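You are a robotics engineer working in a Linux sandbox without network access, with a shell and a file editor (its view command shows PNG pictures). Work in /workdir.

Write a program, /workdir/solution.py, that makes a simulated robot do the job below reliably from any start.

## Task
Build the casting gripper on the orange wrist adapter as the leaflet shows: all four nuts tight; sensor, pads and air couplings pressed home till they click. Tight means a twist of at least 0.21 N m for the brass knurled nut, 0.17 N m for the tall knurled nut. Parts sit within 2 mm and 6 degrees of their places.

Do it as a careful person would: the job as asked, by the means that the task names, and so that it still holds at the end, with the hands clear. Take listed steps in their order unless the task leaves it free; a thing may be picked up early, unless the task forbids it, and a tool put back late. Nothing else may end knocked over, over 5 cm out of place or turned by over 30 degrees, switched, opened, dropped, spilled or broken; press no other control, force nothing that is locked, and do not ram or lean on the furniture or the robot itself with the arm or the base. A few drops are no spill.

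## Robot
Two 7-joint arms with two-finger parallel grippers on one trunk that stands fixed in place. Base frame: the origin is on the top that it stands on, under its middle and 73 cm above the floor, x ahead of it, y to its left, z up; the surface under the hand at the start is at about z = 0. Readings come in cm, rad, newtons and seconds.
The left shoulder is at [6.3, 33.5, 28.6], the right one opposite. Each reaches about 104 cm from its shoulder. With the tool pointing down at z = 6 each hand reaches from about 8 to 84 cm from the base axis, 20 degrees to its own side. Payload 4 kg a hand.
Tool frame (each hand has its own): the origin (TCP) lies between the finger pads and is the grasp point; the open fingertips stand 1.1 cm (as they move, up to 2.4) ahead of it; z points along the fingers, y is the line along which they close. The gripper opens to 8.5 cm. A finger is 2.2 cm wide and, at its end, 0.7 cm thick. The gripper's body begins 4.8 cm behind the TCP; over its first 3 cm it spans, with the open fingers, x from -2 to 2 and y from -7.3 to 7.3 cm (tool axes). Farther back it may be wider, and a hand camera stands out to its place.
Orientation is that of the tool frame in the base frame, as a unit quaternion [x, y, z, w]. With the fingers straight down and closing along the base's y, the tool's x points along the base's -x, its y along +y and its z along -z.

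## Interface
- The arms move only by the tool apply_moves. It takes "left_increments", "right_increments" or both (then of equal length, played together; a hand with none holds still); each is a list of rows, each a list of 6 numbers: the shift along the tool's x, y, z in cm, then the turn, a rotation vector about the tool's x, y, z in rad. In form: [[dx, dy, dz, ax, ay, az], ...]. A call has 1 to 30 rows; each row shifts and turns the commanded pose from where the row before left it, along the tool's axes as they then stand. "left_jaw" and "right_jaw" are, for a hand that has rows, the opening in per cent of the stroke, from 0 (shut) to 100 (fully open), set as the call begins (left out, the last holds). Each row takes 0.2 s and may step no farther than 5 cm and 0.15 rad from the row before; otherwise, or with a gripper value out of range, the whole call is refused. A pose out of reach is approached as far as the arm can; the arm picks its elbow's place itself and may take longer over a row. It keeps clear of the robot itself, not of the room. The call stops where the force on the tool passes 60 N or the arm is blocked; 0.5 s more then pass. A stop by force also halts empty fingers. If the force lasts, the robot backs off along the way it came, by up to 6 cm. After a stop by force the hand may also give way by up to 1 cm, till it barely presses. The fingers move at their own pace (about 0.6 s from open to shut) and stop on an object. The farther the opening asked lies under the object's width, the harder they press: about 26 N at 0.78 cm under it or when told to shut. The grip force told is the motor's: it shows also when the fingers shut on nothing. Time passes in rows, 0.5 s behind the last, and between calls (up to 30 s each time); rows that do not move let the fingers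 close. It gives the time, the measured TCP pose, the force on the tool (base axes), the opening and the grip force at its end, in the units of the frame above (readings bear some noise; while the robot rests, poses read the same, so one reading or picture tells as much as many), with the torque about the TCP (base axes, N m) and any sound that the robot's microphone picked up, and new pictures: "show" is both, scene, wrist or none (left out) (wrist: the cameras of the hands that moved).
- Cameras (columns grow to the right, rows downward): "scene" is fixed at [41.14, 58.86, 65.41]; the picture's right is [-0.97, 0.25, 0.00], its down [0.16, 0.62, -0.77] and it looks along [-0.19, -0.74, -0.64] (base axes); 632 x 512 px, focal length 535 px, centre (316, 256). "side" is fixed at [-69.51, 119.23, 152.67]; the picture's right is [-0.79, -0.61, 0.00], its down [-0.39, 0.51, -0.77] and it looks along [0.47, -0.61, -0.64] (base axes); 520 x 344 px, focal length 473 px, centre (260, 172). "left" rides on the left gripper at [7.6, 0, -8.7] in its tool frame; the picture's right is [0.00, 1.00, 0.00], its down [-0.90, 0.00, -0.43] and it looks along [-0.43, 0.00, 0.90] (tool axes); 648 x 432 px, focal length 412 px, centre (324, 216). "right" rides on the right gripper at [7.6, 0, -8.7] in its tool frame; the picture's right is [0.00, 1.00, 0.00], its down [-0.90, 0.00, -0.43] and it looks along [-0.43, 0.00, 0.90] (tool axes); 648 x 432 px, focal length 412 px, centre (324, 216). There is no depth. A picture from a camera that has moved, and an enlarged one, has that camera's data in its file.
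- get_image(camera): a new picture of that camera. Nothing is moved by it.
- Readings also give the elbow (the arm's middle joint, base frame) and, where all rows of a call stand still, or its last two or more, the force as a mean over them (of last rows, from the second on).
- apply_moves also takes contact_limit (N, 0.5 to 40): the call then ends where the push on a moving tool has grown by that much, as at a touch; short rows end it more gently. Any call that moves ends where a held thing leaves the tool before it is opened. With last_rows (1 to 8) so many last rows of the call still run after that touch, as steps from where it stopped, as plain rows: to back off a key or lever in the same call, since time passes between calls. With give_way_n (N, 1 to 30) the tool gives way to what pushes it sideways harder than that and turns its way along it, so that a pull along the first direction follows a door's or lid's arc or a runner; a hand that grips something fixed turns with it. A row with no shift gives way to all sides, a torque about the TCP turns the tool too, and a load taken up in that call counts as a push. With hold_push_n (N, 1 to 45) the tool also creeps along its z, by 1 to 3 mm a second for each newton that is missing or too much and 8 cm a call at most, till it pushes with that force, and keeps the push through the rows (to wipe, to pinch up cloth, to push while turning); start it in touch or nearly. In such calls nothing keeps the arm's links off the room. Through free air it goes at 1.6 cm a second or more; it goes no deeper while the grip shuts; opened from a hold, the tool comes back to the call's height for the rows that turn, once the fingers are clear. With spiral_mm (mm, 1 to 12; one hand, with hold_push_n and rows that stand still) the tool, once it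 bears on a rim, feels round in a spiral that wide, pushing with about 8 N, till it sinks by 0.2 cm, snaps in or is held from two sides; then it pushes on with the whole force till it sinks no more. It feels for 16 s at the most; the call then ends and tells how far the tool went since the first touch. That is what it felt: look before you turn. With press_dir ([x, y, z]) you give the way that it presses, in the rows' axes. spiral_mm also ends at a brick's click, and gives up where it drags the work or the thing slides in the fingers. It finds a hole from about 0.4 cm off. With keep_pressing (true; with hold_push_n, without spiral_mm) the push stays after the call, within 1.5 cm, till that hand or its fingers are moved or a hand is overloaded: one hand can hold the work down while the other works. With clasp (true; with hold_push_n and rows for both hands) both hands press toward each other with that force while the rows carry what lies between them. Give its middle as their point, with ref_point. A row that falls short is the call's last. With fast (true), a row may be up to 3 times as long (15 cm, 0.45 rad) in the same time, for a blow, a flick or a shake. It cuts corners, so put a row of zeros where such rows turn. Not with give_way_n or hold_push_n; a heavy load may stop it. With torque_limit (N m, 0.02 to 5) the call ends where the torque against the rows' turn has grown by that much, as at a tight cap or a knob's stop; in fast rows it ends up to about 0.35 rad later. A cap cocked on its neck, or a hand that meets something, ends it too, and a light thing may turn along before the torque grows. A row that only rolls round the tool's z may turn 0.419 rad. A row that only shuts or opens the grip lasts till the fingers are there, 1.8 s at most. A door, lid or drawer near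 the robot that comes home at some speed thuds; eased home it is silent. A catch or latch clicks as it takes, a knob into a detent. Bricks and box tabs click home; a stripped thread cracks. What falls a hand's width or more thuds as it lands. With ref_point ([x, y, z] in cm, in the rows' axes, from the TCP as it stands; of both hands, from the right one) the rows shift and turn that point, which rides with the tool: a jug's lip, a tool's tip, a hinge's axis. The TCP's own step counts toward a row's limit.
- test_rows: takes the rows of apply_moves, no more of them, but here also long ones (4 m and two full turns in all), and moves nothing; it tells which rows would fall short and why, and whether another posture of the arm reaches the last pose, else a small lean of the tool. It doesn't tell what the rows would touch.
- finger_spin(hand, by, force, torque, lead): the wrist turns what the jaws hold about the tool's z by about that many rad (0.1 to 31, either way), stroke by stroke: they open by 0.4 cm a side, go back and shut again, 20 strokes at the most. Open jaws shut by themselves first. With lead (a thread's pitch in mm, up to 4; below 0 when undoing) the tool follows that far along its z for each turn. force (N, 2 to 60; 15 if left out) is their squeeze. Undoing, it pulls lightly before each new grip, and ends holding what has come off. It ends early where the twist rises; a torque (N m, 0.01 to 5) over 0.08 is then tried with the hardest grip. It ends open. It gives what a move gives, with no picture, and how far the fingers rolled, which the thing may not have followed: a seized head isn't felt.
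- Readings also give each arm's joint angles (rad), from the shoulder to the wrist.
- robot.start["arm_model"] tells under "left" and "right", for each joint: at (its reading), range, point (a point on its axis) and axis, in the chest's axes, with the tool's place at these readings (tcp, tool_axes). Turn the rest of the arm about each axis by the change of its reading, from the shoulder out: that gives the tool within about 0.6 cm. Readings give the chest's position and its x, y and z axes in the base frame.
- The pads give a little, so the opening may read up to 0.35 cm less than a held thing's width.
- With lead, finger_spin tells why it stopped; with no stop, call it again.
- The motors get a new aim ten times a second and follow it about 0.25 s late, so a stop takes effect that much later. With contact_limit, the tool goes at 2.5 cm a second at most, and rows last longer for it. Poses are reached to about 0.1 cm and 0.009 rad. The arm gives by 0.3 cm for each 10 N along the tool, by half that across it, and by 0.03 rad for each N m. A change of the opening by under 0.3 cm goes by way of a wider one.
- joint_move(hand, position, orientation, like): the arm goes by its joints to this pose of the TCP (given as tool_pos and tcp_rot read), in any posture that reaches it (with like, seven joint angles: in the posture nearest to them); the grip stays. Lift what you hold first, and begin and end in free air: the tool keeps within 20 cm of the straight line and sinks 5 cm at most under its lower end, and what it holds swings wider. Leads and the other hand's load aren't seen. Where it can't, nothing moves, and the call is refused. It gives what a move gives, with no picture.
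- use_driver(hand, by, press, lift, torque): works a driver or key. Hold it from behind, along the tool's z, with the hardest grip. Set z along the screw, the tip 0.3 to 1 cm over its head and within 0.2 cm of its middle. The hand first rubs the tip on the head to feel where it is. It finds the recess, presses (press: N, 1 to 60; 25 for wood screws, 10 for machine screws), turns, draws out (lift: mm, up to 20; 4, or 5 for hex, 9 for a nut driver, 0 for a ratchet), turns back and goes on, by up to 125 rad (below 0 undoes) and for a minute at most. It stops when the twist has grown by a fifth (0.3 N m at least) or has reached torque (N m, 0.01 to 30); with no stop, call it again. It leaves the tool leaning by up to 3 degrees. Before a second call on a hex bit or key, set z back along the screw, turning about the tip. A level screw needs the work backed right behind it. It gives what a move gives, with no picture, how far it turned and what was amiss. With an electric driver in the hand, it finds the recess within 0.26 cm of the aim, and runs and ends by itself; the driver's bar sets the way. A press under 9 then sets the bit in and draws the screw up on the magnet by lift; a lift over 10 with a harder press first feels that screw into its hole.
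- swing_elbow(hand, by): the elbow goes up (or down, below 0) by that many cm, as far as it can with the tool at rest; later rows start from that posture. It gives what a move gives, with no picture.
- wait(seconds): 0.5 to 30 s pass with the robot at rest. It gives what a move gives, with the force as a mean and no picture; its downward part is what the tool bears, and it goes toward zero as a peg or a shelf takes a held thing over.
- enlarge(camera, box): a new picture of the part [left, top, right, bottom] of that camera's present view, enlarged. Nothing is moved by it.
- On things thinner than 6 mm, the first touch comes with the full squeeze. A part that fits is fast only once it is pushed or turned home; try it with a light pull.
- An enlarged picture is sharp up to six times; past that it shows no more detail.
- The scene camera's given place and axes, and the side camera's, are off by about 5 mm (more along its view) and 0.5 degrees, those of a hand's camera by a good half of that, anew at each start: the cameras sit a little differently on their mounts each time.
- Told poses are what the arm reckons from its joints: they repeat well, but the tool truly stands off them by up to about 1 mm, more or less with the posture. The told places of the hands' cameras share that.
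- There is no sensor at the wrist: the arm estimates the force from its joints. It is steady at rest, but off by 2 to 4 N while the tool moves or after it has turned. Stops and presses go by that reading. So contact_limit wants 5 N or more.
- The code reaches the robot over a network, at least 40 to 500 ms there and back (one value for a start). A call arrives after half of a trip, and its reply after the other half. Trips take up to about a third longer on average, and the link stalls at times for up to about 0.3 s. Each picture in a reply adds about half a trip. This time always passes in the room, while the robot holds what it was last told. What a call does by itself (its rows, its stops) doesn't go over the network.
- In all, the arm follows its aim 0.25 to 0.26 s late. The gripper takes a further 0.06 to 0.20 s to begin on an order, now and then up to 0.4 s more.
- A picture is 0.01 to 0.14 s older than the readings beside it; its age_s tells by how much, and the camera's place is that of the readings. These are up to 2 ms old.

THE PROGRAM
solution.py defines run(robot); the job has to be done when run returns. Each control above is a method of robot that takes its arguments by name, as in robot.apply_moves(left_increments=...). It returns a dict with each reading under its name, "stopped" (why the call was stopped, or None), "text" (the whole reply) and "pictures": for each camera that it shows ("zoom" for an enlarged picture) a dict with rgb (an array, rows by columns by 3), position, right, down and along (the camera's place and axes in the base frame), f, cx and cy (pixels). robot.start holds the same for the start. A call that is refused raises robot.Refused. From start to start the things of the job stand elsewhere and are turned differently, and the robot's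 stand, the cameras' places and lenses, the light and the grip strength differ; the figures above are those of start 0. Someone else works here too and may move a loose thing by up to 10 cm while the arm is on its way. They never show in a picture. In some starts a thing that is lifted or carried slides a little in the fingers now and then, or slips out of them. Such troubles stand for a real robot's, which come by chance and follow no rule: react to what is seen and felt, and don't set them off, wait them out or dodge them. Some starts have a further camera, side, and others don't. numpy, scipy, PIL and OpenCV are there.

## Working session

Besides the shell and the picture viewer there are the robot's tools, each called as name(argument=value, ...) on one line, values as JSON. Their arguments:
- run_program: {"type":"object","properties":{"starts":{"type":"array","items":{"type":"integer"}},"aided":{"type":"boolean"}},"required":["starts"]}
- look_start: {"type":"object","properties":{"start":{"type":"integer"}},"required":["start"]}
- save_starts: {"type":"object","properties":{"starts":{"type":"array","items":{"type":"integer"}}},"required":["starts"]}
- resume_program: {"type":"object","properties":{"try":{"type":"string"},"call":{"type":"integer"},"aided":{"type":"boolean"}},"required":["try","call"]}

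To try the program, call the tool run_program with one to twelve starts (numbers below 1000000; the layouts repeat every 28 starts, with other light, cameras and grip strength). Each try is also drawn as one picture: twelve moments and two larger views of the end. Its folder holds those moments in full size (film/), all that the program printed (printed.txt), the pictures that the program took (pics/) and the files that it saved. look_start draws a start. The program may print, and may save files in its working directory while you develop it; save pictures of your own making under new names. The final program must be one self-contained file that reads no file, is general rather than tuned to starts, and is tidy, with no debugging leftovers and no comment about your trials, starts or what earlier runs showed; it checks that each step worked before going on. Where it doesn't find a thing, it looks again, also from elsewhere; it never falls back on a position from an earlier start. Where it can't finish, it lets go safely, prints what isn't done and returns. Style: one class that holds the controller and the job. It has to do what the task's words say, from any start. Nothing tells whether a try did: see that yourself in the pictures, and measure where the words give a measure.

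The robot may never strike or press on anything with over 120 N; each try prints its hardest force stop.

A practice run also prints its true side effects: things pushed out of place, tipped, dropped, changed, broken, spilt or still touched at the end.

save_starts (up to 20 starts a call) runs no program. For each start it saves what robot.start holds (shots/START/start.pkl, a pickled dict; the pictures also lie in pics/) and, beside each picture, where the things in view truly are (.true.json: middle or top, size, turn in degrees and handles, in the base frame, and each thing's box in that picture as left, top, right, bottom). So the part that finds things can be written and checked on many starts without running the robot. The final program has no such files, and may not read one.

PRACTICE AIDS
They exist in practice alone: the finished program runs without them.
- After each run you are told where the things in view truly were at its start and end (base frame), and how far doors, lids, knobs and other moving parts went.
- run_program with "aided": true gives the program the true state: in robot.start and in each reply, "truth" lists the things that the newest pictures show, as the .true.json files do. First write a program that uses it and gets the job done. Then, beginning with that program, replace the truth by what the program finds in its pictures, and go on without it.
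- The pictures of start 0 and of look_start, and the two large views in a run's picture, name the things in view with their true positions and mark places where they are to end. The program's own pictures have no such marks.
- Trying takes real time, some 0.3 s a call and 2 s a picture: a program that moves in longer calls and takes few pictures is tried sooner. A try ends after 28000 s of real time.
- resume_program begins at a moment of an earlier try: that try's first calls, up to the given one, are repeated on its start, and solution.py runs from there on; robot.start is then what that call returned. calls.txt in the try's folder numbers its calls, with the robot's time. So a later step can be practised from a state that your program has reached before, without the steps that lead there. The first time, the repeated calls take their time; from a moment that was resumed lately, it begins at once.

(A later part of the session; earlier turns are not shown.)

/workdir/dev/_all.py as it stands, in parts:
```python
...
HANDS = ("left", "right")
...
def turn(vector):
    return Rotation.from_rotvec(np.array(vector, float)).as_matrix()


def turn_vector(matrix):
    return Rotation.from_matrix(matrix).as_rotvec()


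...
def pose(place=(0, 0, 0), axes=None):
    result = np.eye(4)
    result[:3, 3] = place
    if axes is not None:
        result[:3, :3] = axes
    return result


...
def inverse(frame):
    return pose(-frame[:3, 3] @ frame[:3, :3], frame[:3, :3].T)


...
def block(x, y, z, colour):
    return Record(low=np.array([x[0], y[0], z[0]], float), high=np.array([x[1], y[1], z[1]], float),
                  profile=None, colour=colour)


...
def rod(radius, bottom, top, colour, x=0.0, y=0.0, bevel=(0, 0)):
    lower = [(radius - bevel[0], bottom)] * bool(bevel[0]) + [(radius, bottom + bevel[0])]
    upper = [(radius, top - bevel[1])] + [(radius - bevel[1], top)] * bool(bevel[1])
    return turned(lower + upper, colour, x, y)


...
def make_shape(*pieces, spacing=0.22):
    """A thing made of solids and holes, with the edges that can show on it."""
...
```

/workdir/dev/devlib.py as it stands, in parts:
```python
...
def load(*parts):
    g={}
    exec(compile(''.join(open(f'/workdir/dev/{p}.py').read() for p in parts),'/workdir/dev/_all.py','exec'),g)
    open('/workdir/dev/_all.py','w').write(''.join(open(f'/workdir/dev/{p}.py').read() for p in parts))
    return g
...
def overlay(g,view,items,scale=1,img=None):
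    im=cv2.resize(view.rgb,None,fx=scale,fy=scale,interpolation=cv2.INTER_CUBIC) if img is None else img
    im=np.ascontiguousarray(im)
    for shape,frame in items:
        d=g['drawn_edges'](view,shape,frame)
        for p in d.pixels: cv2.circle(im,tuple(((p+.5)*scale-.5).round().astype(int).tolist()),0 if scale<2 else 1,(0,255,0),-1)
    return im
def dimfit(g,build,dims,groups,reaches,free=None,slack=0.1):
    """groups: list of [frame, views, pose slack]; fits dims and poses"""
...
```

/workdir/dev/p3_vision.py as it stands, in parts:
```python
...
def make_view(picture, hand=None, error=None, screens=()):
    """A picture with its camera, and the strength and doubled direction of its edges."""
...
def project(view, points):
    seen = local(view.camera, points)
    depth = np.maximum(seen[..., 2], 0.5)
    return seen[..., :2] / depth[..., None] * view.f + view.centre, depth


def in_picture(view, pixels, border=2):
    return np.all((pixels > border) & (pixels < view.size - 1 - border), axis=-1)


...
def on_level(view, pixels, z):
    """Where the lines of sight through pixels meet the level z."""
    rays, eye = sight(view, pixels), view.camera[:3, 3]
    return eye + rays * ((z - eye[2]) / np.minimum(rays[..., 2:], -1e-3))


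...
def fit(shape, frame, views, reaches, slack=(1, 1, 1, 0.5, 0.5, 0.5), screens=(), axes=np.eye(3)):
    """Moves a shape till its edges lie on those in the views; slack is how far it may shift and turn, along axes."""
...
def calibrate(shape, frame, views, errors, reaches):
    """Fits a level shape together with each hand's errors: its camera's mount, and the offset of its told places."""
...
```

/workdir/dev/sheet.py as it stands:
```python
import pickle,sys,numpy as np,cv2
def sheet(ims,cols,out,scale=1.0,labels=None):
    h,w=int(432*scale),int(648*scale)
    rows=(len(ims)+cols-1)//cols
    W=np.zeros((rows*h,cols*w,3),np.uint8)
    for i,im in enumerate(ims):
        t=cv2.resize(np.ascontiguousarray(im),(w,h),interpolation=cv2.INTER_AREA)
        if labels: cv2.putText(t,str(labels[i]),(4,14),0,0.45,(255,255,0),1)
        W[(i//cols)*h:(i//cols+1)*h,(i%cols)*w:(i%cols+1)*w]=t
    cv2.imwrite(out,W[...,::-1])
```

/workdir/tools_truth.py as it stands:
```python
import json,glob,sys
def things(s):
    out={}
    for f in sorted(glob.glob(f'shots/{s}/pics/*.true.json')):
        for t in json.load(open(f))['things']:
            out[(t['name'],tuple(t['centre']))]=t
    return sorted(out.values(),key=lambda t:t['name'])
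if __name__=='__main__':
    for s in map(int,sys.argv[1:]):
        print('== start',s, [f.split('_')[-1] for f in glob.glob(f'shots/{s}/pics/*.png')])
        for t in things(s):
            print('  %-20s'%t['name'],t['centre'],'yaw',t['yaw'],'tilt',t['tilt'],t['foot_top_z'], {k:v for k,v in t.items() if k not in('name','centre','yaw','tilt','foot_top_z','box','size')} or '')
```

```bash
cd /workdir
grep -v "^  off" runs/008_start12/printed.txt | sed -e "s/{.*heard/heard/; s/{['\"]\(left\|right\)[ _].*//; s/stopped in row \([0-9]*\) ([a-z]* hand): the force on the tool changed.*/TOUCH\1/" | cut -c1-210 | head -90
```

```text
/workdir/runs/008_start12
unreachable left [ 34.  -31.3  18.9] [ 1.16  1.18 -0.    0.22 -0.    1.73  0.41]
unreachable left [ 39.9 -27.9  18.1] [ 1.    1.26  0.02  0.06 -0.15  1.9  -1.03]
unreachable left [ 34.  -30.4  23. ] [ 1.22  1.21 -0.26  0.2   0.25  2.11 -2.97]
adapter [ 35.88 -28.     0.  ] [0.  0.  8.6] [(array([-0.1 , -0.11,  0.55]), array([-0.02, -0.04, -0.08])), (array([ 0.09, -0.05, -0.29]), array([ 0.02,  0.04, -0.05]))]
ring 0 left t45.1
    seen-true [0.13 0.03 0.  ] [21.4 30.8]
    in hand seen-expected [0.06 0.04 0.01] [ 0.06 -0.07 -0.  ] [ 7.2 27.7]
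    off [ 0.06 -0.08  0.  ] after guarded [ 0.09 -0.17  0.7 ]
    guard t59.1 F [-0.3 -0.1  0.1] T [ 0.1  -0.09 -0.05] w 2.49 TOUCH5
    press 12 {'spiral_mm': 4} [-0.17 -0.4   0.37] t76.3 F [ 3.2  1.6 10.5] T [ 0.32 -0.13 -0.19] w 2.49 None 
       t: 76.3 | 
body 0 right t84.4
    seen-true [ 0.14 -0.06 -0.02] [ 66.6 112.3]
    in hand seen-expected [-0.04 -0.02  0.01] [ 0.42 -0.03  0.04] [ 8.6 49.6]
    off [-0.  0.  0.] after guarded [ 0.01 -0.02 -0.27]
    guard t101.2 F [-0.4  1.5  0.6] T [-0.17  0.   -0.1 ] w 0.0 None 
brass nut 0 right t103.4
    seen-true [ 0.16 -0.1  -0.  ] [ 8.1 15.3]
    in hand seen-expected [ 0.03 -0.1  -0.03] [-0.39 -0.2  -0.  ] [ 8.7 11.2]
    off [-0.  0.  0.] after guarded [0.06 0.05 1.6 ]
    guard t120.5 F [-1.5  1.1  0.7] T [-0.16 -0.09 -0.03] w 2.6 TOUCH4
    press 12 {'spiral_mm': 4} [-0.06  0.22  0.82] t126.0 F [-0.7  0.5  1. ] T [-0.05 -0.15  0.05] w 2.6 stopped in row 3 (right hand): it sank and bears again, or is held from two sides; the commanded pose is n
       t: 126.0 | 
    spin [-0.06  0.22  0.41] j7 -3.061 t188.6 F [ 9.3 -1.1 -7.6] T [0.45 0.25 0.18] w 4.0 None 
       t: 188.6 | 
    spin [-0.14  0.24  0.12] j7 -3.061 t260.4 F [ 8.9 -1.  -8.1] T [0.33 0.24 0.27] w 4.0 None 
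       t: 260.4 | 
    spin [-0.08  0.21 -0.15] j7 -0.892 t308.8 F [ 0.2  0.1 -1.1] T [-0.02 -0.04 -0.02] w 4.0 the twist at the wrist rose to the torque asked for 
       t: 308.8 | 
brass nut 1 right t311.1
    seen-true [ 0.12  0.08 -0.  ] [ 8.3 15.5]
    in hand seen-expected [-0.02 -0.04  0.01] [0.38 0.26 0.  ] [ 3.3 14.3]
    off [-0.  0.  0.] after guarded [-0.11  0.06  1.59]
    guard t324.4 F [-1.5  1.7 -1. ] T [-0.11 -0.3  -0.06] w 2.79 TOUCH4
    press 12 {'spiral_mm': 4} [0.08 0.21 0.77] t329.8 F [ 0.3  1.2 -2. ] T [-0.06 -0.01  0.03] w 2.79 stopped in row 3 (right hand): it sank and bears again, or is held from two sides; the commanded pose is now
       t: 329.8 | 
    spin [0.01 0.16 0.38] j7 -3.053 t394.8 F [ 6.4  0.8 -7. ] T [-0.03  0.08  0.14] w 4.2 None 
       t: 394.8 | 
    spin [0.07 0.05 0.07] j7 -3.054 t466.9 F [ 5.2  0.7 -6.9] T [ 0.08 -0.06  0.21] w 4.2 None 
       t: 466.9 | 
    spin [ 0.02  0.19 -0.18] j7 -1.258 t505.9 F [-1.   1.6 -1.1] T [-0.17 -0.21 -0.06] w 4.2 the twist at the wrist rose to the torque asked for 
       t: 505.9 | 
sensor 0 left t511.7
    seen-true [ 0.1   0.03 -0.  ] [ 9.4 13.1]
    in hand seen-expected [-0.01  0.02  0.  ] [-0.15  0.15  0.  ] [ 1.7 10.5]
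    off [-0.08  0.05  0.  ] after guarded [-0.12  0.06 -0.32]
    guard t525.4 F [-1.8  1.6  1. ] T [-0.26 -0.25  0.18] w 1.47 None 
    press 8 {} [-0.14  0.01 -1.62] t527.2 F [-1.5  2.   6. ] T [0.12 0.   0.12] w 1.47 None 
    press 14 {} [-0.11  0.02 -2.78] t528.9 F [-1.6  5.6 12.1] T [-0.07  0.01  0.05] w 1.47 None 
    press 22 {} [-0.1   0.03 -2.8 ] t530.7 F [-2.5 10.  21.3] T [0.03 0.3  0.03] w 1.47 None 
    press 32 {} [-0.1   0.04 -2.81] t532.4 F [-5.  15.4 32.6] T [0.03 0.35 0.  ] w 1.47 None 
finger 0 right t541.9
    seen-true [ 0.1  -0.06  0.  ] [16.7 29.4]
    in hand seen-expected [ 0.04 -0.15  0.05] [-1.28  0.2   0.53] [ 7.8 17.7]
    off [ 0. -0.  0.] after guarded [ 0.02 -0.08 -0.32]
    guard t555.4 F [ 1.3 -0.5  1.8] T [-0.01  0.29  0.07] w 2.4 None 
finger 1 right t557.8
    seen-true [ 0.14 -0.05  0.  ] [15.6 29.4]
    in hand seen-expected [-0.    0.01  0.  ] [ 0.07 -0.02  0.  ] [0.1 7.9]
    off [-0. -0.  0.] after guarded [ 0.05 -0.01 -0.38]
    guard t572.6 F [-1.1  0.4  0.5] T [-0.07 -0.27  0.05] w 0.0 None 
tall nut 0 right t574.7
    seen-true [ 0.2 -0.1 -0. ] [ 8.  16.5]
    in hand seen-expected [-0.05 -0.04  0.01] [ 0.64  0.83 -0.  ] [ 2.7 13.5]
    off [ 0.08 -0.18  0.  ] after guarded [ 0.08 -0.17 -0.34]
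    guard t595.3 F [ 1.4 -1.7 -0.4] T [0.2  0.15 0.  ] w 2.31 None 
    spin [ 0.16 -0.1  -0.67] j7 -0.227 t616.9 F [ 0.  -0.2  2. ] T [-0.08  0.06  0.05] w 0.0 the grip shut on nothing 
       t: 616.9 | 
tall nut 1 right t619.0
    seen-true [ 0.21 -0.04 -0.  ] [ 8.3 16.3]
    in hand seen-expected [ 0.05 -0.02 -0.01] [ 0.11 -0.16  0.  ] [ 7.4 12.7]
    off [0. 0. 0.] after guarded [-0.   -0.04 -0.28]
    guard t632.7 F [-1.5  2.3  0.3] T [-0.4  -0.21 -0.05] w 2.31 None 
    spin [ 0.08 -0.04 -0.66] j7 -0.489 t650.7 F [-1.6  0.5  3.3] T [-0.03  0.   -0.14] w 0.0 the grip shut on nothing 
       t: 650.7 | 
pad 0 left t657.3
    seen-true [0.18 0.03 0.  ] [11.2 15.3]
    in hand seen-expected [0. 0. 0.] [0. 0. 0.] [0. 0.]
    off [ 0. -0.  0.] after guarded [ 0.08 -0.07 -0.36]
    guard t675.0 F [-1.6  0.6  0.2] T [-0.04 -0.33  0.13] w 0.0 None 
    press 8 {} [ 0.15 -0.1  -2.44] t676.8 F [-0.3  0.5 -0.7] T [-0.07 -0.14  0.08] w 0.0 None 
    press 14 {} [ 0.31 -0.15 -3.22] t678.5 F [-1.6  3.2 14.2] T [ 0.13 -0.16 -0.04] w 0.0 None 
    press 22 {} [ 0.44 -0.2  -3.23] t680.3 F [-0.4  7.6 20.7] T [-0.09  0.07 -0.07] w 0.0 None 
    press 32 {} [ 0.55 -0.23 -3.24] t682.0 F [-2.8 10.6 31.5] T [-0.11 -0.14 -0.07] w 0.0 None 
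pad 1 left t684.7
    seen-true [0.17 0.05 0.  ] [10.9 15.3]
unreachable left [ 35.9 -30.6  17.6] [ 1.13  1.11  0.01  0.2  -0.01  1.83  0.44]
    in hand seen-expected [-0.01 -0.   -0.  ] [ 0.2  -0.01  0.  ] [ 1.2 11. ]
    off [-0.  0.  0.] after guarded [-0.02 -0.03 -0.29]
```

```bash
cd /workdir; sed -n 15,50p runs/008_start12/calls.txt | cut -c1-260; grep "^  off" runs/008_start12/printed.txt | grep -v "force on the tool changed" | cut -c1-200
```

```text
15 49.9 s apply_moves
16 50.0 s enlarge
17 51.1 s apply_moves
18 52.3 s apply_moves
19 55.9 s apply_moves
20 55.9 s get_image
21 56.0 s enlarge
22 57.6 s apply_moves
23 59.1 s apply_moves
24 76.3 s apply_moves
25 77.6 s apply_moves
26 78.6 s apply_moves
27 78.6 s get_image
28 84.4 s apply_moves
29 88.8 s apply_moves
30 88.8 s enlarge
31 89.8 s apply_moves
32 90.9 s apply_moves
33 97.7 s apply_moves
34 97.8 s get_image
35 97.8 s enlarge
36 98.7 s apply_moves
37 101.2 s apply_moves
38 102.4 s apply_moves
39 103.4 s apply_moves
40 103.4 s get_image
41 109.4 s apply_moves
42 109.5 s enlarge
43 113.0 s apply_moves
44 114.7 s apply_moves
45 118.1 s apply_moves
46 118.2 s get_image
47 118.3 s enlarge
48 119.2 s apply_moves
49 120.5 s apply_moves
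50 126.0 s apply_moves
  off left None [-0.03  0.4   0.78] [-0.01 -0.    0.  ] [ 1.02  1.11 -0.37  0.64  0.33  1.43  0.3 ]
  off left None [ 0.14 -0.05 -0.33] [ 0. -0.  0.] [-0.48  0.01 -0.24  1.87  0.    1.27  1.44]
  off right None [-0.05 -0.07 -2.87] [0. 0. 0.] [-0.71  0.06 -1.01  2.53  0.09  0.58 -1.94]
  off right None [-0.11  0.04 -9.77] [0.   0.   0.01] [-0.83  0.09 -1.15  2.53  0.15  0.58 -2.01]
  off left None [0.   0.1  2.21] [ 0.   -0.01  0.  ] [ 0.97  1.13 -0.53  0.68  0.48  1.42  0.27]
  off right stopped in row 2 (right hand): the force on the tool passed its limit at 60 N (the readings are from after the stop); the commanded pose is now the measured one [-0.05 -0.2  -2.62] [-0.01 
  off left None [-0.14  0.38  2.47] [-0.01 -0.02  0.01] [ 0.91  1.04 -0.62  0.78  0.55  1.43  0.22]
  off left None [-0.68  0.12  2.76] [-0.01 -0.03 -0.  ] [ 1.03  1.24 -0.56  0.46  0.52  1.51  0.3 ]
  off left None [ 0.38  1.17 -1.82] [-0.03  0.01  0.01] [ 0.72  0.95 -0.48  1.27  0.43  1.   -0.54]
  off left None [ 0.26 -1.17  0.4 ] [ 0.03  0.   -0.01] [ 0.72  0.96 -0.46  1.26  0.45  1.   -0.55]
  off left stopped in row 3 (left hand): the held thing left the tool; the commanded pose is now the measured one [ 9.57 -9.51  1.09] [-0.01  0.01  0.7 ] [ 0.73  0.88 -0.46  1.24  0.41  1.08 -0.53]
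  off left None [-0.2  -0.28  0.59] [ 0.01 -0.01  0.  ] [ 1.06  0.95 -0.27  1.03  0.25  1.2  -1.32]
  off left None [0.02 0.02 2.06] [ 0. -0.  0.] [ 1.06  0.95 -0.26  1.04  0.24  1.18 -1.31]
  off left None [-0.07 -0.08  2.16] [ 0.01 -0.    0.  ] [ 1.15  1.11 -0.23  0.67  0.22  1.36 -1.3 ]
```

View /workdir/runs/008_start12/film.png

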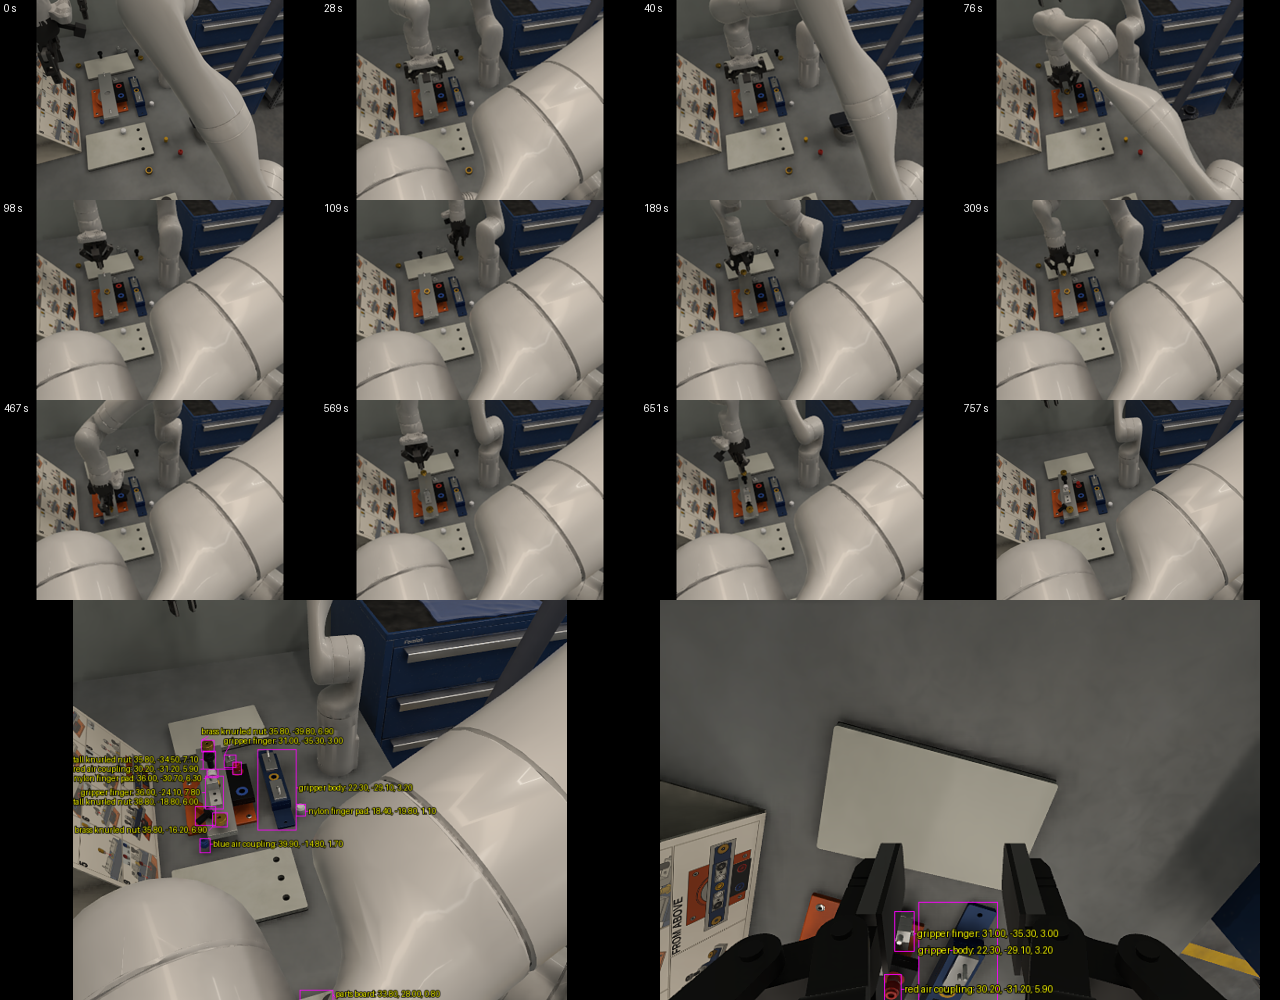

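```bash
cd /workdir; for s in 12 40 68 96; do grep "spin" runs/008_start$s/printed.txt | sed -e "s/'left_mean force[^]]*\], //; s/'right_mean force[^]]*\], //; s/joints allow a turn about the tool's z of/allow/; s/F \[.*\] w/w/" | cut -c1-290| head -6; echo; done; for s in 40 68 96; do grep -A4 -E "^(ring|brass nut) " runs/008_start$s/printed.txt | grep -E "after guarded|seen" | cut -c1-100; grep -E "spiral" runs/008_start$s/printed.txt | cut -c1-70 | head -3; done
```

```text
    spin [-0.06  0.22  0.41] j7 -3.061 t188.6 w 4.0 None {'fingers rolled': 15.359, 'strokes': 6}
    spin [-0.14  0.24  0.12] j7 -3.061 t260.4 w 4.0 None {'fingers rolled': 15.708, 'strokes': 6}
    spin [-0.08  0.21 -0.15] j7 -0.892 t308.8 w 4.0 the twist at the wrist rose to the torque asked for {'fingers rolled': 6.336, 'strokes': 5}
    spin [0.01 0.16 0.38] j7 -3.053 t394.8 w 4.2 None {'fingers rolled': 17.628, 'strokes': 6}
    spin [0.07 0.05 0.07] j7 -3.054 t466.9 w 4.2 None {'fingers rolled': 15.708, 'strokes': 6}
    spin [ 0.02  0.19 -0.18] j7 -1.258 t505.9 w 4.2 the twist at the wrist rose to the torque asked for {'fingers rolled': 4.503, 'strokes': 4}

    spin [-0.08 -0.23  0.55] j7 -3.056 t176.6 w 4.03 None {'fingers rolled': 15.359, 'strokes': 6}
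    spin [-0.09 -0.18  0.36] j7 -3.058 t247.7 w 4.03 None {'fingers rolled': 15.708, 'strokes': 6}
    spin [-0.1  -0.22  0.33] j7 -0.881 t296.1 w 4.03 the twist at the wrist rose to the torque asked for {'fingers rolled': 6.336, 'strokes': 5}
    spin [-0.03 -0.11  0.62] j7 -3.058 t379.4 w 4.21 None {'fingers rolled': 17.628, 'strokes': 6}
    spin [-0.05 -0.1   0.51] j7 -3.061 t451.2 w 4.21 None {'fingers rolled': 15.708, 'strokes': 6}
    spin [-0.01 -0.14  0.49] j7 -1.295 t490.9 w 4.25 the twist at the wrist rose to the torque asked for {'fingers rolled': 4.503, 'strokes': 4}

    spin [ 0.09 -0.1   0.52] j7 -3.07 t175.3 w 4.0 None {'fingers rolled': 15.359, 'strokes': 6}
    spin [ 0.07 -0.03  0.21] j7 -2.965 t247.1 w 3.92 None {'fingers rolled': 15.533, 'strokes': 6}
    spin [ 0.07 -0.08  0.04] j7 -1.035 t295.8 w 4.0 the twist at the wrist rose to the torque asked for {'fingers rolled': 6.51, 'strokes': 5}
    spin [-0.05 -0.09  0.48] j7 -3.063 t382.2 w 4.2 None {'fingers rolled': 17.628, 'strokes': 6}
    spin [ 0.   -0.12  0.15] j7 -3.061 t454.0 w 4.2 None {'fingers rolled': 15.708, 'strokes': 6}
    spin [-0.09 -0.1  -0.01] j7 -0.833 t491.9 w 4.16 the twist at the wrist rose to the torque asked for {'fingers rolled': 4.259, 'strokes': 4}

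    spin [0.01 0.06 0.52] j7 -3.063 t184.0 w 3.94 None {'fingers rolled': 15.359, 'strokes': 6}
    spin [0.09 0.05 0.35] j7 -2.953 t255.7 w 4.05 None {'fingers rolled': 15.533, 'strokes': 6}
    spin [0.05 0.07 0.21] j7 -0.932 t304.6 w 3.94 the twist at the wrist rose to the torque asked for {'fingers rolled': 6.51, 'strokes': 5}
    spin [-0.02  0.01  0.62] j7 -3.061 t386.6 w 4.25 None {'fingers rolled': 17.628, 'strokes': 6}
    spin [-0.07  0.03  0.46] j7 -3.067 t458.6 w 4.25 None {'fingers rolled': 15.708, 'strokes': 6}
    spin [-0.09  0.04  0.55] j7 -1.306 t496.7 w 4.28 the twist at the wrist rose to the torque asked for {'fingers rolled': 4.957, 'strokes': 4}

    seen-true [-0.11 -0.02  0.  ] [21.9 30.9]
    in hand seen-expected [-0.09  0.02  0.05] [ 0.57  0.2  -0.  ] [20.5 27.5]
    off [-0.09  0.05  0.  ] after guarded [-0.07 -0.06  0.09]
    seen-true [ 0.1  -0.05 -0.  ] [ 7.6 15.3]
    in hand seen-expected [0.01 0.06 0.  ] [-1.48  0.38  0.  ] [ 9.  11.4]
    off [-0.2   0.03  0.  ] after guarded [-0.21  0.11  1.61]
    seen-true [ 0.11  0.   -0.  ] [ 7.6 15.3]
    in hand seen-expected [ 0.04 -0.02  0.  ] [1.37 0.11 0.  ] [10.1 13.4]
    off [-0. -0.  0.] after guarded [-0.03 -0.02  0.79]
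    press 12 {'spiral_mm': 4} [-0.07 -0.08  0.81] t113.0 F [ 0.6 -0.6 
    press 12 {'spiral_mm': 4} [-0.16  0.03  0.38] t751.5 F [-6.3 -5.9 
    seen-true [-0.16 -0.07  0.  ] [20.5 30.9]
    in hand seen-expected [-0.06 -0.03 -0.  ] [-0.23 -0.05  0.  ] [ 7.8 28. ]
    off [-0.03  0.1   0.  ] after guarded [0.02 0.04 0.71]
    seen-true [ 0.09  0.05 -0.  ] [ 8.  15.3]
    in hand seen-expected [-0.02  0.04 -0.01] [-1.46 -0.27 -0.01] [ 9.  11.7]
    off [ 0. -0.  0.] after guarded [ 0.01 -0.05  0.83]
    seen-true [ 0.09  0.08 -0.  ] [ 7.6 15.5]
    in hand seen-expected [ 0.03  0.08 -0.02] [ 1.45  0.15 -0.  ] [ 9.7 13.3]
    off [ 0.02 -0.2   0.  ] after guarded [ 0.1  -0.16  1.6 ]
    press 12 {'spiral_mm': 4} [-0.06 -0.06  0.16] t63.8 F [-1.1 -1.3  
    press 12 {'spiral_mm': 4} [-0.08 -0.18  0.8 ] t317.7 F [1.3 0.2 1.
    seen-true [ 0.05 -0.07  0.  ] [ 6.2 30.9]
    in hand seen-expected [ 0.08 -0.    0.03] [0.59 0.26 0.  ] [19.5 27.5]
    off [-0.15 -0.14  0.  ] after guarded [-0.16 -0.25  0.73]
    seen-true [ 0.06 -0.15 -0.  ] [ 8.5 15.3]
    in hand seen-expected [-0.05  0.03 -0.01] [-1.77  0.04 -0.  ] [ 8.5 10.9]
    off [-0.2  -0.01  0.  ] after guarded [-0.19  0.02  1.59]
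    seen-true [ 0.06 -0.1  -0.  ] [ 8.  15.5]
    in hand seen-expected [-0.01 -0.04  0.01] [0.76 0.16 0.  ] [ 3.9 13.8]
    off [0. 0. 0.] after guarded [-0.06  0.07  0.81]
    press 12 {'spiral_mm': 4} [-0.15 -0.09  0.26] t69.1 F [ 0.5 -0.1  
    press 12 {'spiral_mm': 4} [ 0.05 -0.06  0.7 ] t120.3 F [0.9 0.  1.
```

```bash
cd /workdir
cat > /tmp/a.py <<'E'
import sys; sys.path.insert(0,'dev')
from devlib import *
g=load('p0_head','p1_shapes','p2_parts','p3_vision','p4_space'); globals().update(g)
ims=[];lab=[]
for s in range(40):
    st=pickle.load(open(f'shots/{s}/start.pkl','rb'))
    for k,p in st['pictures'].items():
        v=make_view(p); px,d=project(v,np.array([[0,0,0],[0,0,28.]]))
        if k=='scene' and in_picture(v,px[:1],30).all() and len(ims)<8:
            im=np.clip((v.rgb/255.)**.7*255,0,255).astype(np.uint8)
            for z in range(0,31,5):
                q=project(v,np.array([0,0,z*1.]))[0]; cv2.circle(im,tuple(q.astype(int).tolist()),2,(255,0,0),-1)
            ims.append(im);lab.append(f'{s} {np.round(p["position"])}')
sheet(ims,4,'pics/a.png',0.65,lab)
E
python3 /tmp/a.py
```

```text
(no output)
```

View /workdir/pics/a.png

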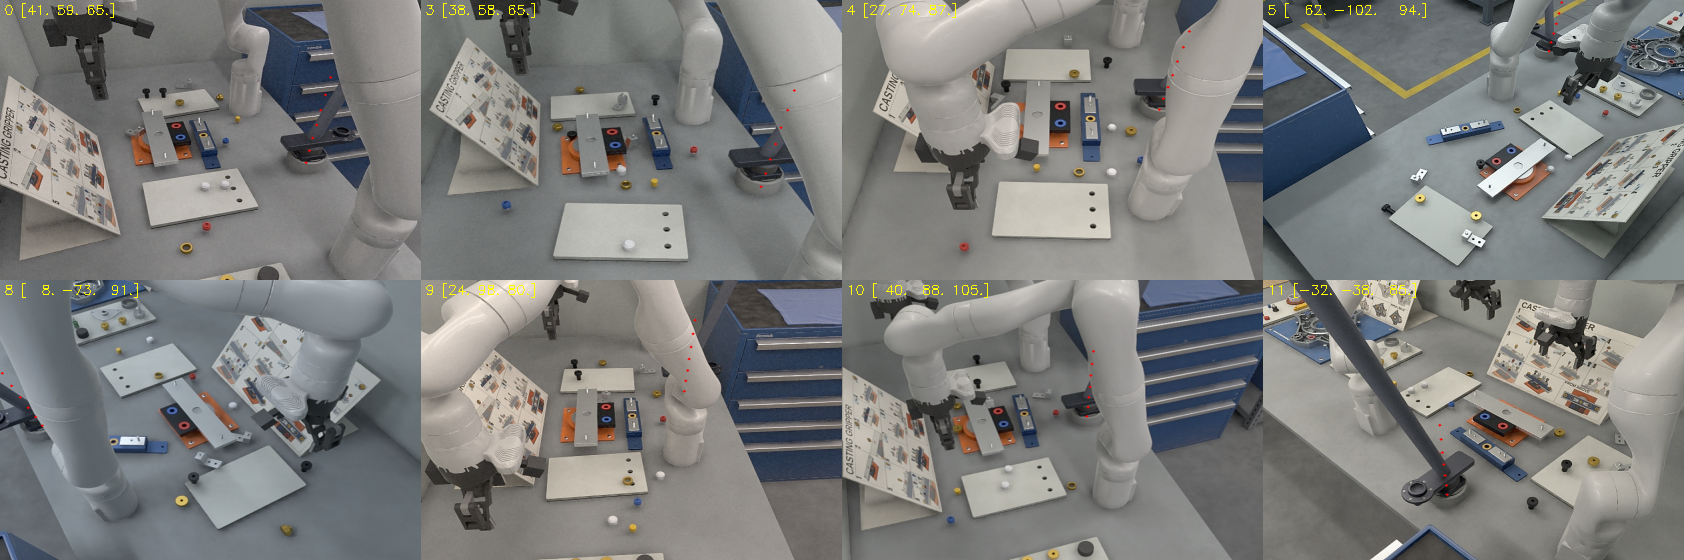

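```bash
cd /workdir; cat > /tmp/a.py <<'E'
import sys; sys.path.insert(0,'dev')
from devlib import *
g=load('p0_head','p1_shapes','p2_parts','p3_vision','p4_space'); globals().update(g)
ims=[];lab=[]
M=make_shape(rod(4.6,0,5.5,'k'),block((-8,7.5),(-3.2,3.2),(6,8),'k'),spacing=.5)
pole=make_shape(rod(2,0,60,'k'),spacing=1); PF=pose([0,0,7],turn([0,-0.17,0]))
for s in (0,3,11,4,28,39,31,32):
    st=pickle.load(open(f'shots/{s}/start.pkl','rb')); v=make_view(st['pictures']['scene'])
    v.rgb=np.clip((v.rgb/255.)**.55*255,0,255).astype(np.uint8)
    im=overlay(g,v,[(M,pose()),(pole,PF)],3); q=(project(v,np.array([0,0,10.]))[0]*3).astype(int)
    im=np.pad(im,((400,400),(400,400),(0,0)))[q[1]+400-216:q[1]+400+216,q[0]+400-324:q[0]+400+324]
    ims.append(im);lab.append(s)
sheet(ims,4,'pics/a.png',0.65,lab)
E
python3 /tmp/a.py
```

```text
(no output)
```

View /workdir/pics/a.png

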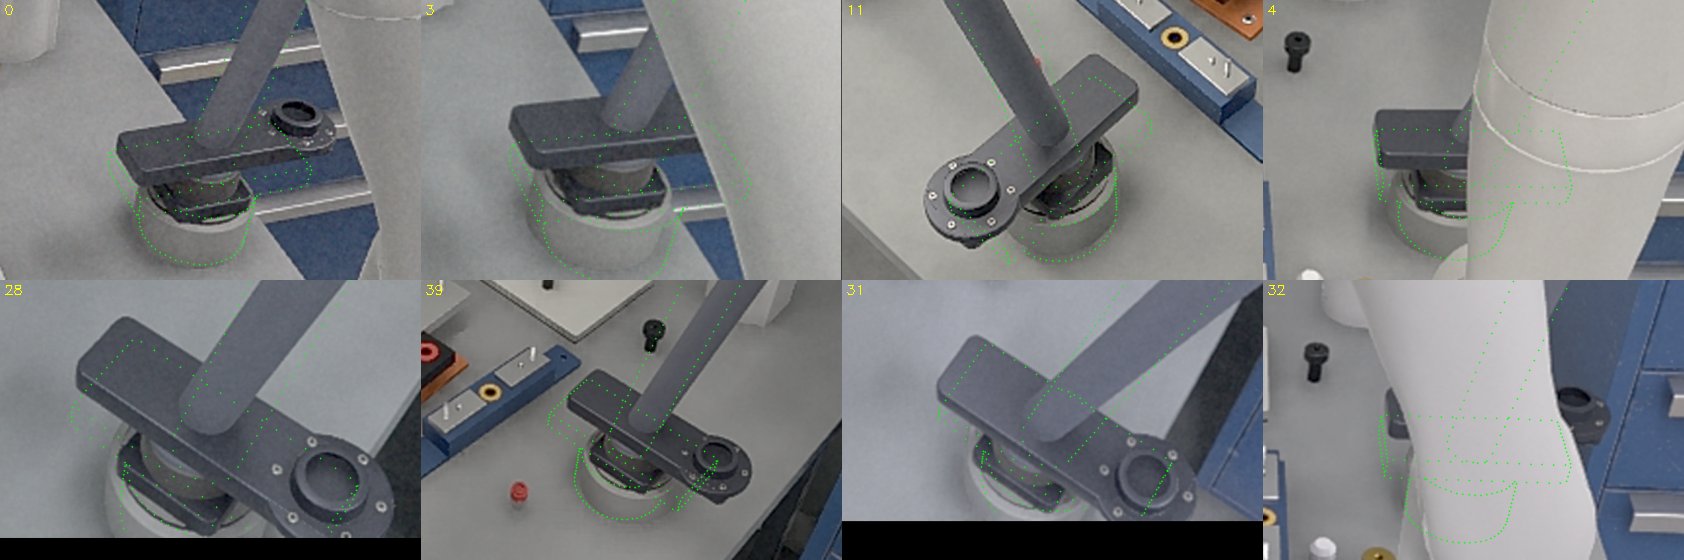

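```bash
cd /workdir; cat > /tmp/a.py <<'E'
import sys; sys.path.insert(0,'dev'); sys.path.insert(0,'.')
from devlib import *
from tools_truth import things
g=load('p0_head','p1_shapes','p2_parts','p3_vision','p4_space'); globals().update(g)
L7=pickle.load(open('runs/007_start0/log.pkl','rb')); v=make_view(L7[7]['pic'])
print('corner',on_level(v,[647-190,431-257],0),on_level(v,[647-450,431-256],0),on_level(v,[647-600,431-350],0))
ab={'blue air coupling':'bc','red air coupling':'rc','brass knurled nut':'bn','tall knurled nut':'tn','centring ring':'ri','gripper body':'BODY','gripper finger':'fi','nylon finger pad':'pa','part sensor':'se','leaflet':'LF','parts board':'BD'}
for s in range(28):
    T={}
    for t in things(s)+(things(s+28) if s<12 else []):
        if t['name'] in ab: T[(t['name'],round(t['centre'][0]/2),round(t['centre'][1]/2))]=t
    o=[]
    for t in T.values():
        c=t['centre']; near=min(np.hypot(c[0]-6,abs(c[1])-33),np.hypot(c[0],c[1])+5)
        if t['name'] in('gripper body','leaflet') or t['tilt']>1 or near<14: o.append('%s(%d,%d)%s%s'%(ab[t['name']],c[0],c[1],'T%d'%t['tilt'] if t['tilt']>1 else '','y%d'%t['yaw'] if t['name'] in('gripper body','leaflet') else ''))
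    print(s,' '.join(o))
E
python3 /tmp/a.py
```

```text
corner [ 73.185 -78.659   0.   ] [  5.162 -78.6     0.   ] [ -6.316 -35.76    0.   ]
0 bn(11,-42)T90 BODY(23,-16)y-92 LF(60,-5)y-85 se(10,-25)
1 BODY(22,-28)y-90 fi(19,-58)T24 LF(62,-22)y-93 pa(50,-3)T90 rc(34,6)T5 tn(27,-39)T80
2 BODY(11,-43)y178 fi(38,-80)T22 fi(26,-57)T22 se(18,-28)
3 BODY(18,-21)y88 fi(26,-21)T12 LF(58,-26)y-89 tn(14,-42)
4 bc(6,20) ri(20,23)T180 BODY(17,7)y-90 fi(42,-1)T90 LF(53,3)y-90 pa(13,24)
5 ri(16,-36) BODY(12,-56)y64 LF(60,-44)y-86 tn(21,-94)T87 tn(21,-94)T87
6 BODY(22,-48)y-11 pa(24,5)T90 rc(19,-28)
7 bn(19,-33) BODY(16,-50)y163 fi(39,-57)T19 fi(48,-73)T90 LF(59,-36)y-94
8 bc(17,14)T87 bn(34,-58)T90 BODY(13,-16)y148 fi(30,-33)T17 LF(59,-21)y-90
9 BODY(17,17)y-90 fi(26,5)T9 pa(12,41)
10 ri(14,27) BODY(17,-4)y-96 fi(26,-12)T14 LF(56,4)y-92 rc(8,-2)
11 BODY(17,2)y84 LF(56,7)y-90
12 BODY(22,-28)y-90 LF(59,-24)y-88
13 ri(21,4)T90 BODY(10,-20)y12 fi(43,-48)T17 fi(48,-59)T18 LF(62,-30)y-90 tn(13,-42)
14 bn(18,-42)T90 BODY(20,-21)y-87 fi(44,-11)T90 LF(59,-15)y-90 pa(40,18)T90 tn(13,-28) tn(14,-41)
15 BODY(23,-53)y-85 LF(58,-55)y-90 pa(14,-21)T86 pa(30,-40)T180 rc(13,-27) tn(16,-88)T80
16 bn(19,-60)T180 BODY(7,-47)y156
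17 BODY(23,-28)y-89 LF(62,-21)y-92 pa(15,-26)
18 bc(6,-45) BODY(10,-62)y-88 tn(45,-70)T180
19 bc(19,-34) bn(19,-70)T90 BODY(10,-52)y-127 rc(9,-25) tn(47,-74)T80 tn(7,-79)T80
20 BODY(12,-67)y-13 fi(37,-97)T90 rc(16,-33)
21 bn(42,-53)T53 bn(14,-39) BODY(9,-15)y149 LF(59,-19)y-92
22 BODY(19,-48)y89 fi(29,-68)T26 pa(35,-12)T90
23 BODY(23,-52)y-89 pa(18,-40) tn(46,-68)T80
24 bc(6,25) ri(14,28) BODY(17,-2)y-88 LF(54,0)y-96
25 BODY(14,6)y-95 fi(43,-23)T74 LF(55,-2)y-93 pa(22,43)T128 se(7,23)
26 ri(13,22) BODY(16,5)y-88 LF(57,11)y-90
27 bn(12,-54)T53 BODY(25,-35)T3y85
```

```bash
cd /workdir
cat > dev/m4.py <<'E'
import sys; sys.path.insert(0,'dev')
from devlib import *
g=load('p0_head','p1_shapes','p2_parts','p3_vision','p4_space'); globals().update(g)
import __main__; __main__.Record=Record
def scr(l):
    h=l['hand'];w=l['last'][h+'_grip_width']/2;T=pose(l['last'][h+'_tool_pos'],Rotation.from_quat(l['last'][h+'_tcp_rot']).as_matrix())
    return [(make_shape(block((-1.4,1.4),(w-0.2,w+2),(-5,1.4),'k'),block((-1.4,1.4),(-w-2,-w+.2),(-5,1.4),'k'),spacing=3),T)]
def adapter(top,bl,bw,bb,sy,sr,st,rr,rd,px,py,pr,ph,kx,ky,kt,kb,ox,oy,oz,cr,ct,cb,mr):
    return make_shape(block((-ox,ox),(-oy,oy),(0,oz),'orange'),rod(cr,oz,ct,'orange',bevel=(0,cb)),rod(mr,ct,bb,'metal'),block((-bw,bw),(-bl,bl),(bb,top),'metal'),
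      block((-kx,-bw),(-ky,ky),(kb,kt),'black'),rod(rr,top-rd,top+.005,None),
      *[p for s,c in((1,'blue'),(-1,'red')) for p in(rod(sr,top,st,'metal',0,s*sy),rod(pr,kt-.5,kt+0.004,c,-px,s*py),rod(ph,kt-1.1,kt+.008,None,-px,s*py))],spacing=.3)
A=dict(top=5.2,bl=13.8,bw=3,bb=3.8,sy=11.8,sr=0.29,st=7.3,rr=1.3,rd=0.6,px=5.6,py=3.2,pr=1.3,ph=0.63,kx=8.0,ky=5.45,kt=5.2,kb=3.3,ox=7.45,oy=8.45,oz=0.8,cr=5.55,ct=3.1,cb=.25,mr=4.5)
def body(fl,fw,ft,hy,hr,bl,bw,bt,j0,j1,jw,jt,dy,dr,dt,sy,sr,st,yr,yh):
    return make_shape(block((-fw,fw),(-fl,fl),(0,ft),'blue'),block((-bw,bw),(-bl,bl),(ft,bt),'blue'),rod(yr,bt-.5,bt+.004,'yellow'),rod(yh,bt-1,bt+.008,None),
      *[p for s in(1,-1) for p in(rod(hr,-.005,ft+.005,None,0,s*hy),block((-jw,jw),sorted((s*j0,s*j1)),(bt,jt),'metal'),rod(dr,jt,dt,'metal',0,s*dy),rod(sr,jt,st,'metal',0,s*sy))],spacing=.3)
B=dict(fl=13,fw=2,ft=0.65,hy=11.8,hr=0.35,bl=8,bw=2.2,bt=3.4,j0=1.85,j1=7.8,jw=1.4,jt=4.2,dy=4.6,dr=0.3,dt=4.9,sy=6.4,sr=.3,st=6.4,yr=1.15,yh=0.62)
GA=[];GB=[];sets=[]
for r,a,b in [('007_start0',[35.8,-18,0],pose([23.4,-16.45,0],turn([0,0,-.035])))]+[(f'008_start{s}',[35.8,-28,0],pose([22.8,-28,0])) for s in(12,40,68,96)]:
    L=pickle.load(open(f'runs/{r}/log.pkl','rb')); V=[make_view(l['pic'],l['hand'],screens=scr(l)) for l in L if l['name']=='cal']
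    E={h:Record(mount=np.eye(4),offset=np.zeros(3)) for h in HANDS}
    F=calibrate(adapter(**A),pose(a),V,E,[.6,.6,.5,.4,.3,.3,.2,.2,.15,.1,.1,.07,.07]); print(r,F[:3,3],turn_vector(F[:3,:3])[2].round(4)); sets.append((V,F,E))
    b=fit(body(**B),b,V,[.4,.3,.2,.15,.1],(.5,.5,.1,.001,.001,.05))
    for v in V: GA.append([F.copy(),[v],[.3,.3,.3,.01,.01,.01]]); GB.append([b.copy(),[v],[.3,.3,.3,.01,.01,.01]])
dimfit(g,adapter,A,GA,[.15,.1,.1,.07,.07,.05,.05],slack=.2,free=[k for k in A if k not in('sy','top')]); print({k:round(float(v),3) for k,v in A.items()})
dimfit(g,body,B,GB,[.15,.1,.1,.07,.07,.05,.05],slack=.2,free=[k for k in B if k not in('hy',)]); print({k:round(float(v),3) for k,v in B.items()})
for V,F,E in sets:
    F=calibrate(adapter(**A),F,V,E,[.15,.1,.1,.07,.07,.05,.05]); print(F[:3,3],turn_vector(F[:3,:3])[2].round(4),[(E[h].mount[:3,3].round(2).tolist(),E[h].offset.round(2).tolist()) for h in HANDS])
E
time python3 dev/m4.py
```

```text
007_start0 [ 35.776 -17.991   0.   ] -0.0019
008_start12 [ 35.876 -28.011   0.   ] 0.0071
008_start40 [ 35.85 -27.96   0.  ] -0.0025
008_start68 [ 35.772 -27.922   0.   ] -0.0075
008_start96 [ 35.841 -28.024   0.   ] -0.0093
{'top': 5.2, 'bl': 13.792, 'bw': 3.006, 'bb': 3.847, 'sy': 11.8, 'sr': 0.278, 'st': 7.243, 'rr': 1.318, 'rd': 0.598, 'px': 5.603, 'py': 3.198, 'pr': 1.327, 'ph': 0.627, 'kx': 7.973, 'ky': 5.466, 'kt': 5.204, 'kb': 3.333, 'ox': 7.43, 'oy': 8.416, 'oz': 0.874, 'cr': 5.598, 'ct': 3.23, 'cb': 0.299, 'mr': 4.489}
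{'fl': 12.987, 'fw': 1.992, 'ft': 0.554, 'hy': 11.8, 'hr': 0.329, 'bl': 7.979, 'bw': 2.19, 'bt': 3.297, 'j0': 1.839, 'j1': 7.776, 'jw': 1.383, 'jt': 4.074, 'dy': 4.602, 'dr': 0.284, 'dt': 4.86, 'sy': 6.402, 'sr': 0.283, 'st': 6.293, 'yr': 1.163, 'yh': 0.612}
[ 35.772 -17.989   0.   ] -0.0022 [([0.18, 0.05, -0.28], [0.05, 0.09, 0.08]), ([0.12, -0.01, 0.18], [-0.05, -0.09, -0.09])]
[ 35.878 -28.008   0.   ] 0.0086 [([-0.07, -0.12, 0.61], [-0.01, -0.04, -0.09]), ([0.12, -0.18, -0.14], [0.01, 0.04, 0.06])]
[ 35.85  -27.963   0.   ] -0.0023 [([0.19, 0.09, -0.15], [0.03, 0.0, 0.03]), ([0.3, 0.16, 0.03], [-0.03, -0.0, -0.05])]
[ 35.767 -27.93    0.   ] -0.0088 [([0.0, -0.02, -0.59], [0.0, 0.06, 0.08]), ([0.18, -0.26, 0.19], [-0.0, -0.06, -0.11])]
[ 35.838 -28.028   0.   ] -0.01 [([0.13, 0.09, -0.09], [0.02, -0.0, 0.02]), ([0.32, -0.03, -0.62], [-0.02, 0.0, 0.07])]
real	0m17.650s
user	0m27.134s
sys	0m0.497s
```

```bash
cd /workdir; cat > /tmp/a.py <<'E'
import sys; sys.path.insert(0,'dev')
from devlib import *
g=load('p0_head','p1_shapes','p2_parts','p3_vision','p4_space'); globals().update(g)
CAM=pose([7.65,0,-8.62],np.array([[0,1,0],[-0.9027,0,-0.4303],[-0.4303,0,0.9027]]).T)
for s in(12,40,96):
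    L=pickle.load(open(f'runs/008_start{s}/log.pkl','rb'))
    for h in HANDS:
        D=[];Dt=[];R=[]
        for l in L:
            if l['hand']!=h: continue
            T=pose(l['last'][h+'_tool_pos'],Rotation.from_quat(l['last'][h+'_tcp_rot']).as_matrix()); p=l['pic']
            C=pose(p['position'],np.column_stack([p[k] for k in('right','down','along')]))
            d=C[:3,3]-(T@CAM)[:3,3]; D.append(d); Dt.append(d@T[:3,:3]); R.append(turn_vector(C[:3,:3].T@(T@CAM)[:3,:3]))
        print(s,h,len(D),'world',np.mean(D,0),np.std(D,0),'tool',np.mean(Dt,0),np.std(Dt,0),'rot',np.mean(R,0)*1e3,np.std(R,0)*1e3)
print(l['pic']['position'],l['pic']['right'],l['last']['left_tcp_rot'],l['last']['left_tool_pos'],l['last']['left_joint angles'])
E
python3 /tmp/a.py
```

```text
12 left 25 world [0.103 0.043 0.014] [0.029 0.056 0.178] tool [ 0.008 -0.086 -0.014] [0.081 0.054 0.177] rot [-0.171 -0.507 -0.297] [3.625 1.285 0.861]
12 right 32 world [-0.02  -0.093  0.119] [0.022 0.027 0.022] tool [-0.017  0.021 -0.12 ] [0.087 0.039 0.022] rot [ 0.243  0.025 -0.099] [1.447 0.874 0.772]
40 left 25 world [-0.092  0.093 -0.08 ] [0.048 0.073 0.279] tool [-0.105  0.014  0.079] [0.094 0.076 0.277] rot [1.714 0.2   1.164] [5.184 1.767 1.179]
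40 right 32 world [0.048 0.056 0.095] [0.022 0.021 0.031] tool [-0.015 -0.026 -0.094] [0.05  0.055 0.032] rot [-0.029 -0.771  0.91 ] [0.973 0.969 1.227]
96 left 25 world [0.084 0.033 0.065] [0.038 0.055 0.151] tool [ 0.01  -0.071 -0.064] [0.065 0.057 0.151] rot [0.35  0.304 1.113] [1.704 0.89  1.003]
96 right 32 world [-0.    -0.066  0.112] [0.03  0.037 0.032] tool [-0.009  0.011 -0.113] [0.072 0.034 0.032] rot [-0.18   0.099  0.921] [1.092 1.26  0.986]
[ 37.94 -31.25  18.93] [-0.007 -1.     0.001] [1.0, -0.004, -0.001, 0.0] [30.18, -31.24, 10.22] [1.122, 1.136, -0.326, 0.639, 0.297, 1.396, -1.307]
```

```bash
cd /workdir
cat > /tmp/a.py <<'E'
import sys; sys.path.insert(0,'dev')
from devlib import *
g=load('p0_head','p1_shapes','p2_parts','p3_vision','p4_space'); globals().update(g)
D=[];ims=[]
for s in range(40):
    st=pickle.load(open(f'shots/{s}/start.pkl','rb'))
    for h in HANDS:
        T=pose(st[h+'_tool_pos'],Rotation.from_quat(st[h+'_tcp_rot']).as_matrix()); p=st['pictures'][h]
        C=inverse(T)@make_view(p).told; D.append([*C[:3,3],*C[:3,2],p['f'],p['cx'],p['cy'],*p['rgb'].shape[:2]])
D=np.array(D); print(D.mean(0),D.std(0),D.min(0),D.max(0),sep='\n'); print(st.keys()); print(st['arm_model']['left']['range'])
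E
python3 /tmp/a.py
```

```text
[  7.632   0.006  -8.68   -0.43   -0.      0.903 412.    324.    216.    432.    648.   ]
[0.066 0.073 0.056 0.001 0.001 0.    0.    0.    0.    0.    0.   ]
[  7.5    -0.143  -8.78   -0.433  -0.002   0.901 412.    324.    216.    432.    648.   ]
[  7.77    0.14   -8.595  -0.428   0.002   0.904 412.    324.    216.    432.    648.   ]
dict_keys(['stopped', 'text', 't', 'left_tool_pos', 'left_tcp_rot', 'left_ft_force', 'left_torque', 'left_grip_width', 'left_grip_force', 'left_joint angles', 'left_elbow', 'right_tool_pos', 'right_tcp_rot', 'right_ft_force', 'right_torque', 'right_grip_width', 'right_grip_force', 'right_joint angles', 'right_elbow', 'chest position', 'chest axes', 'pictures', 'arm_model'])
[[-3.05433, 3.05433], [-2.19911, 2.19911], [-3.05433, 3.05433], [0.03491, 2.53073], [-3.05433, 3.05433], [-2.04204, 2.04204], [-3.05433, 3.05433]]
```

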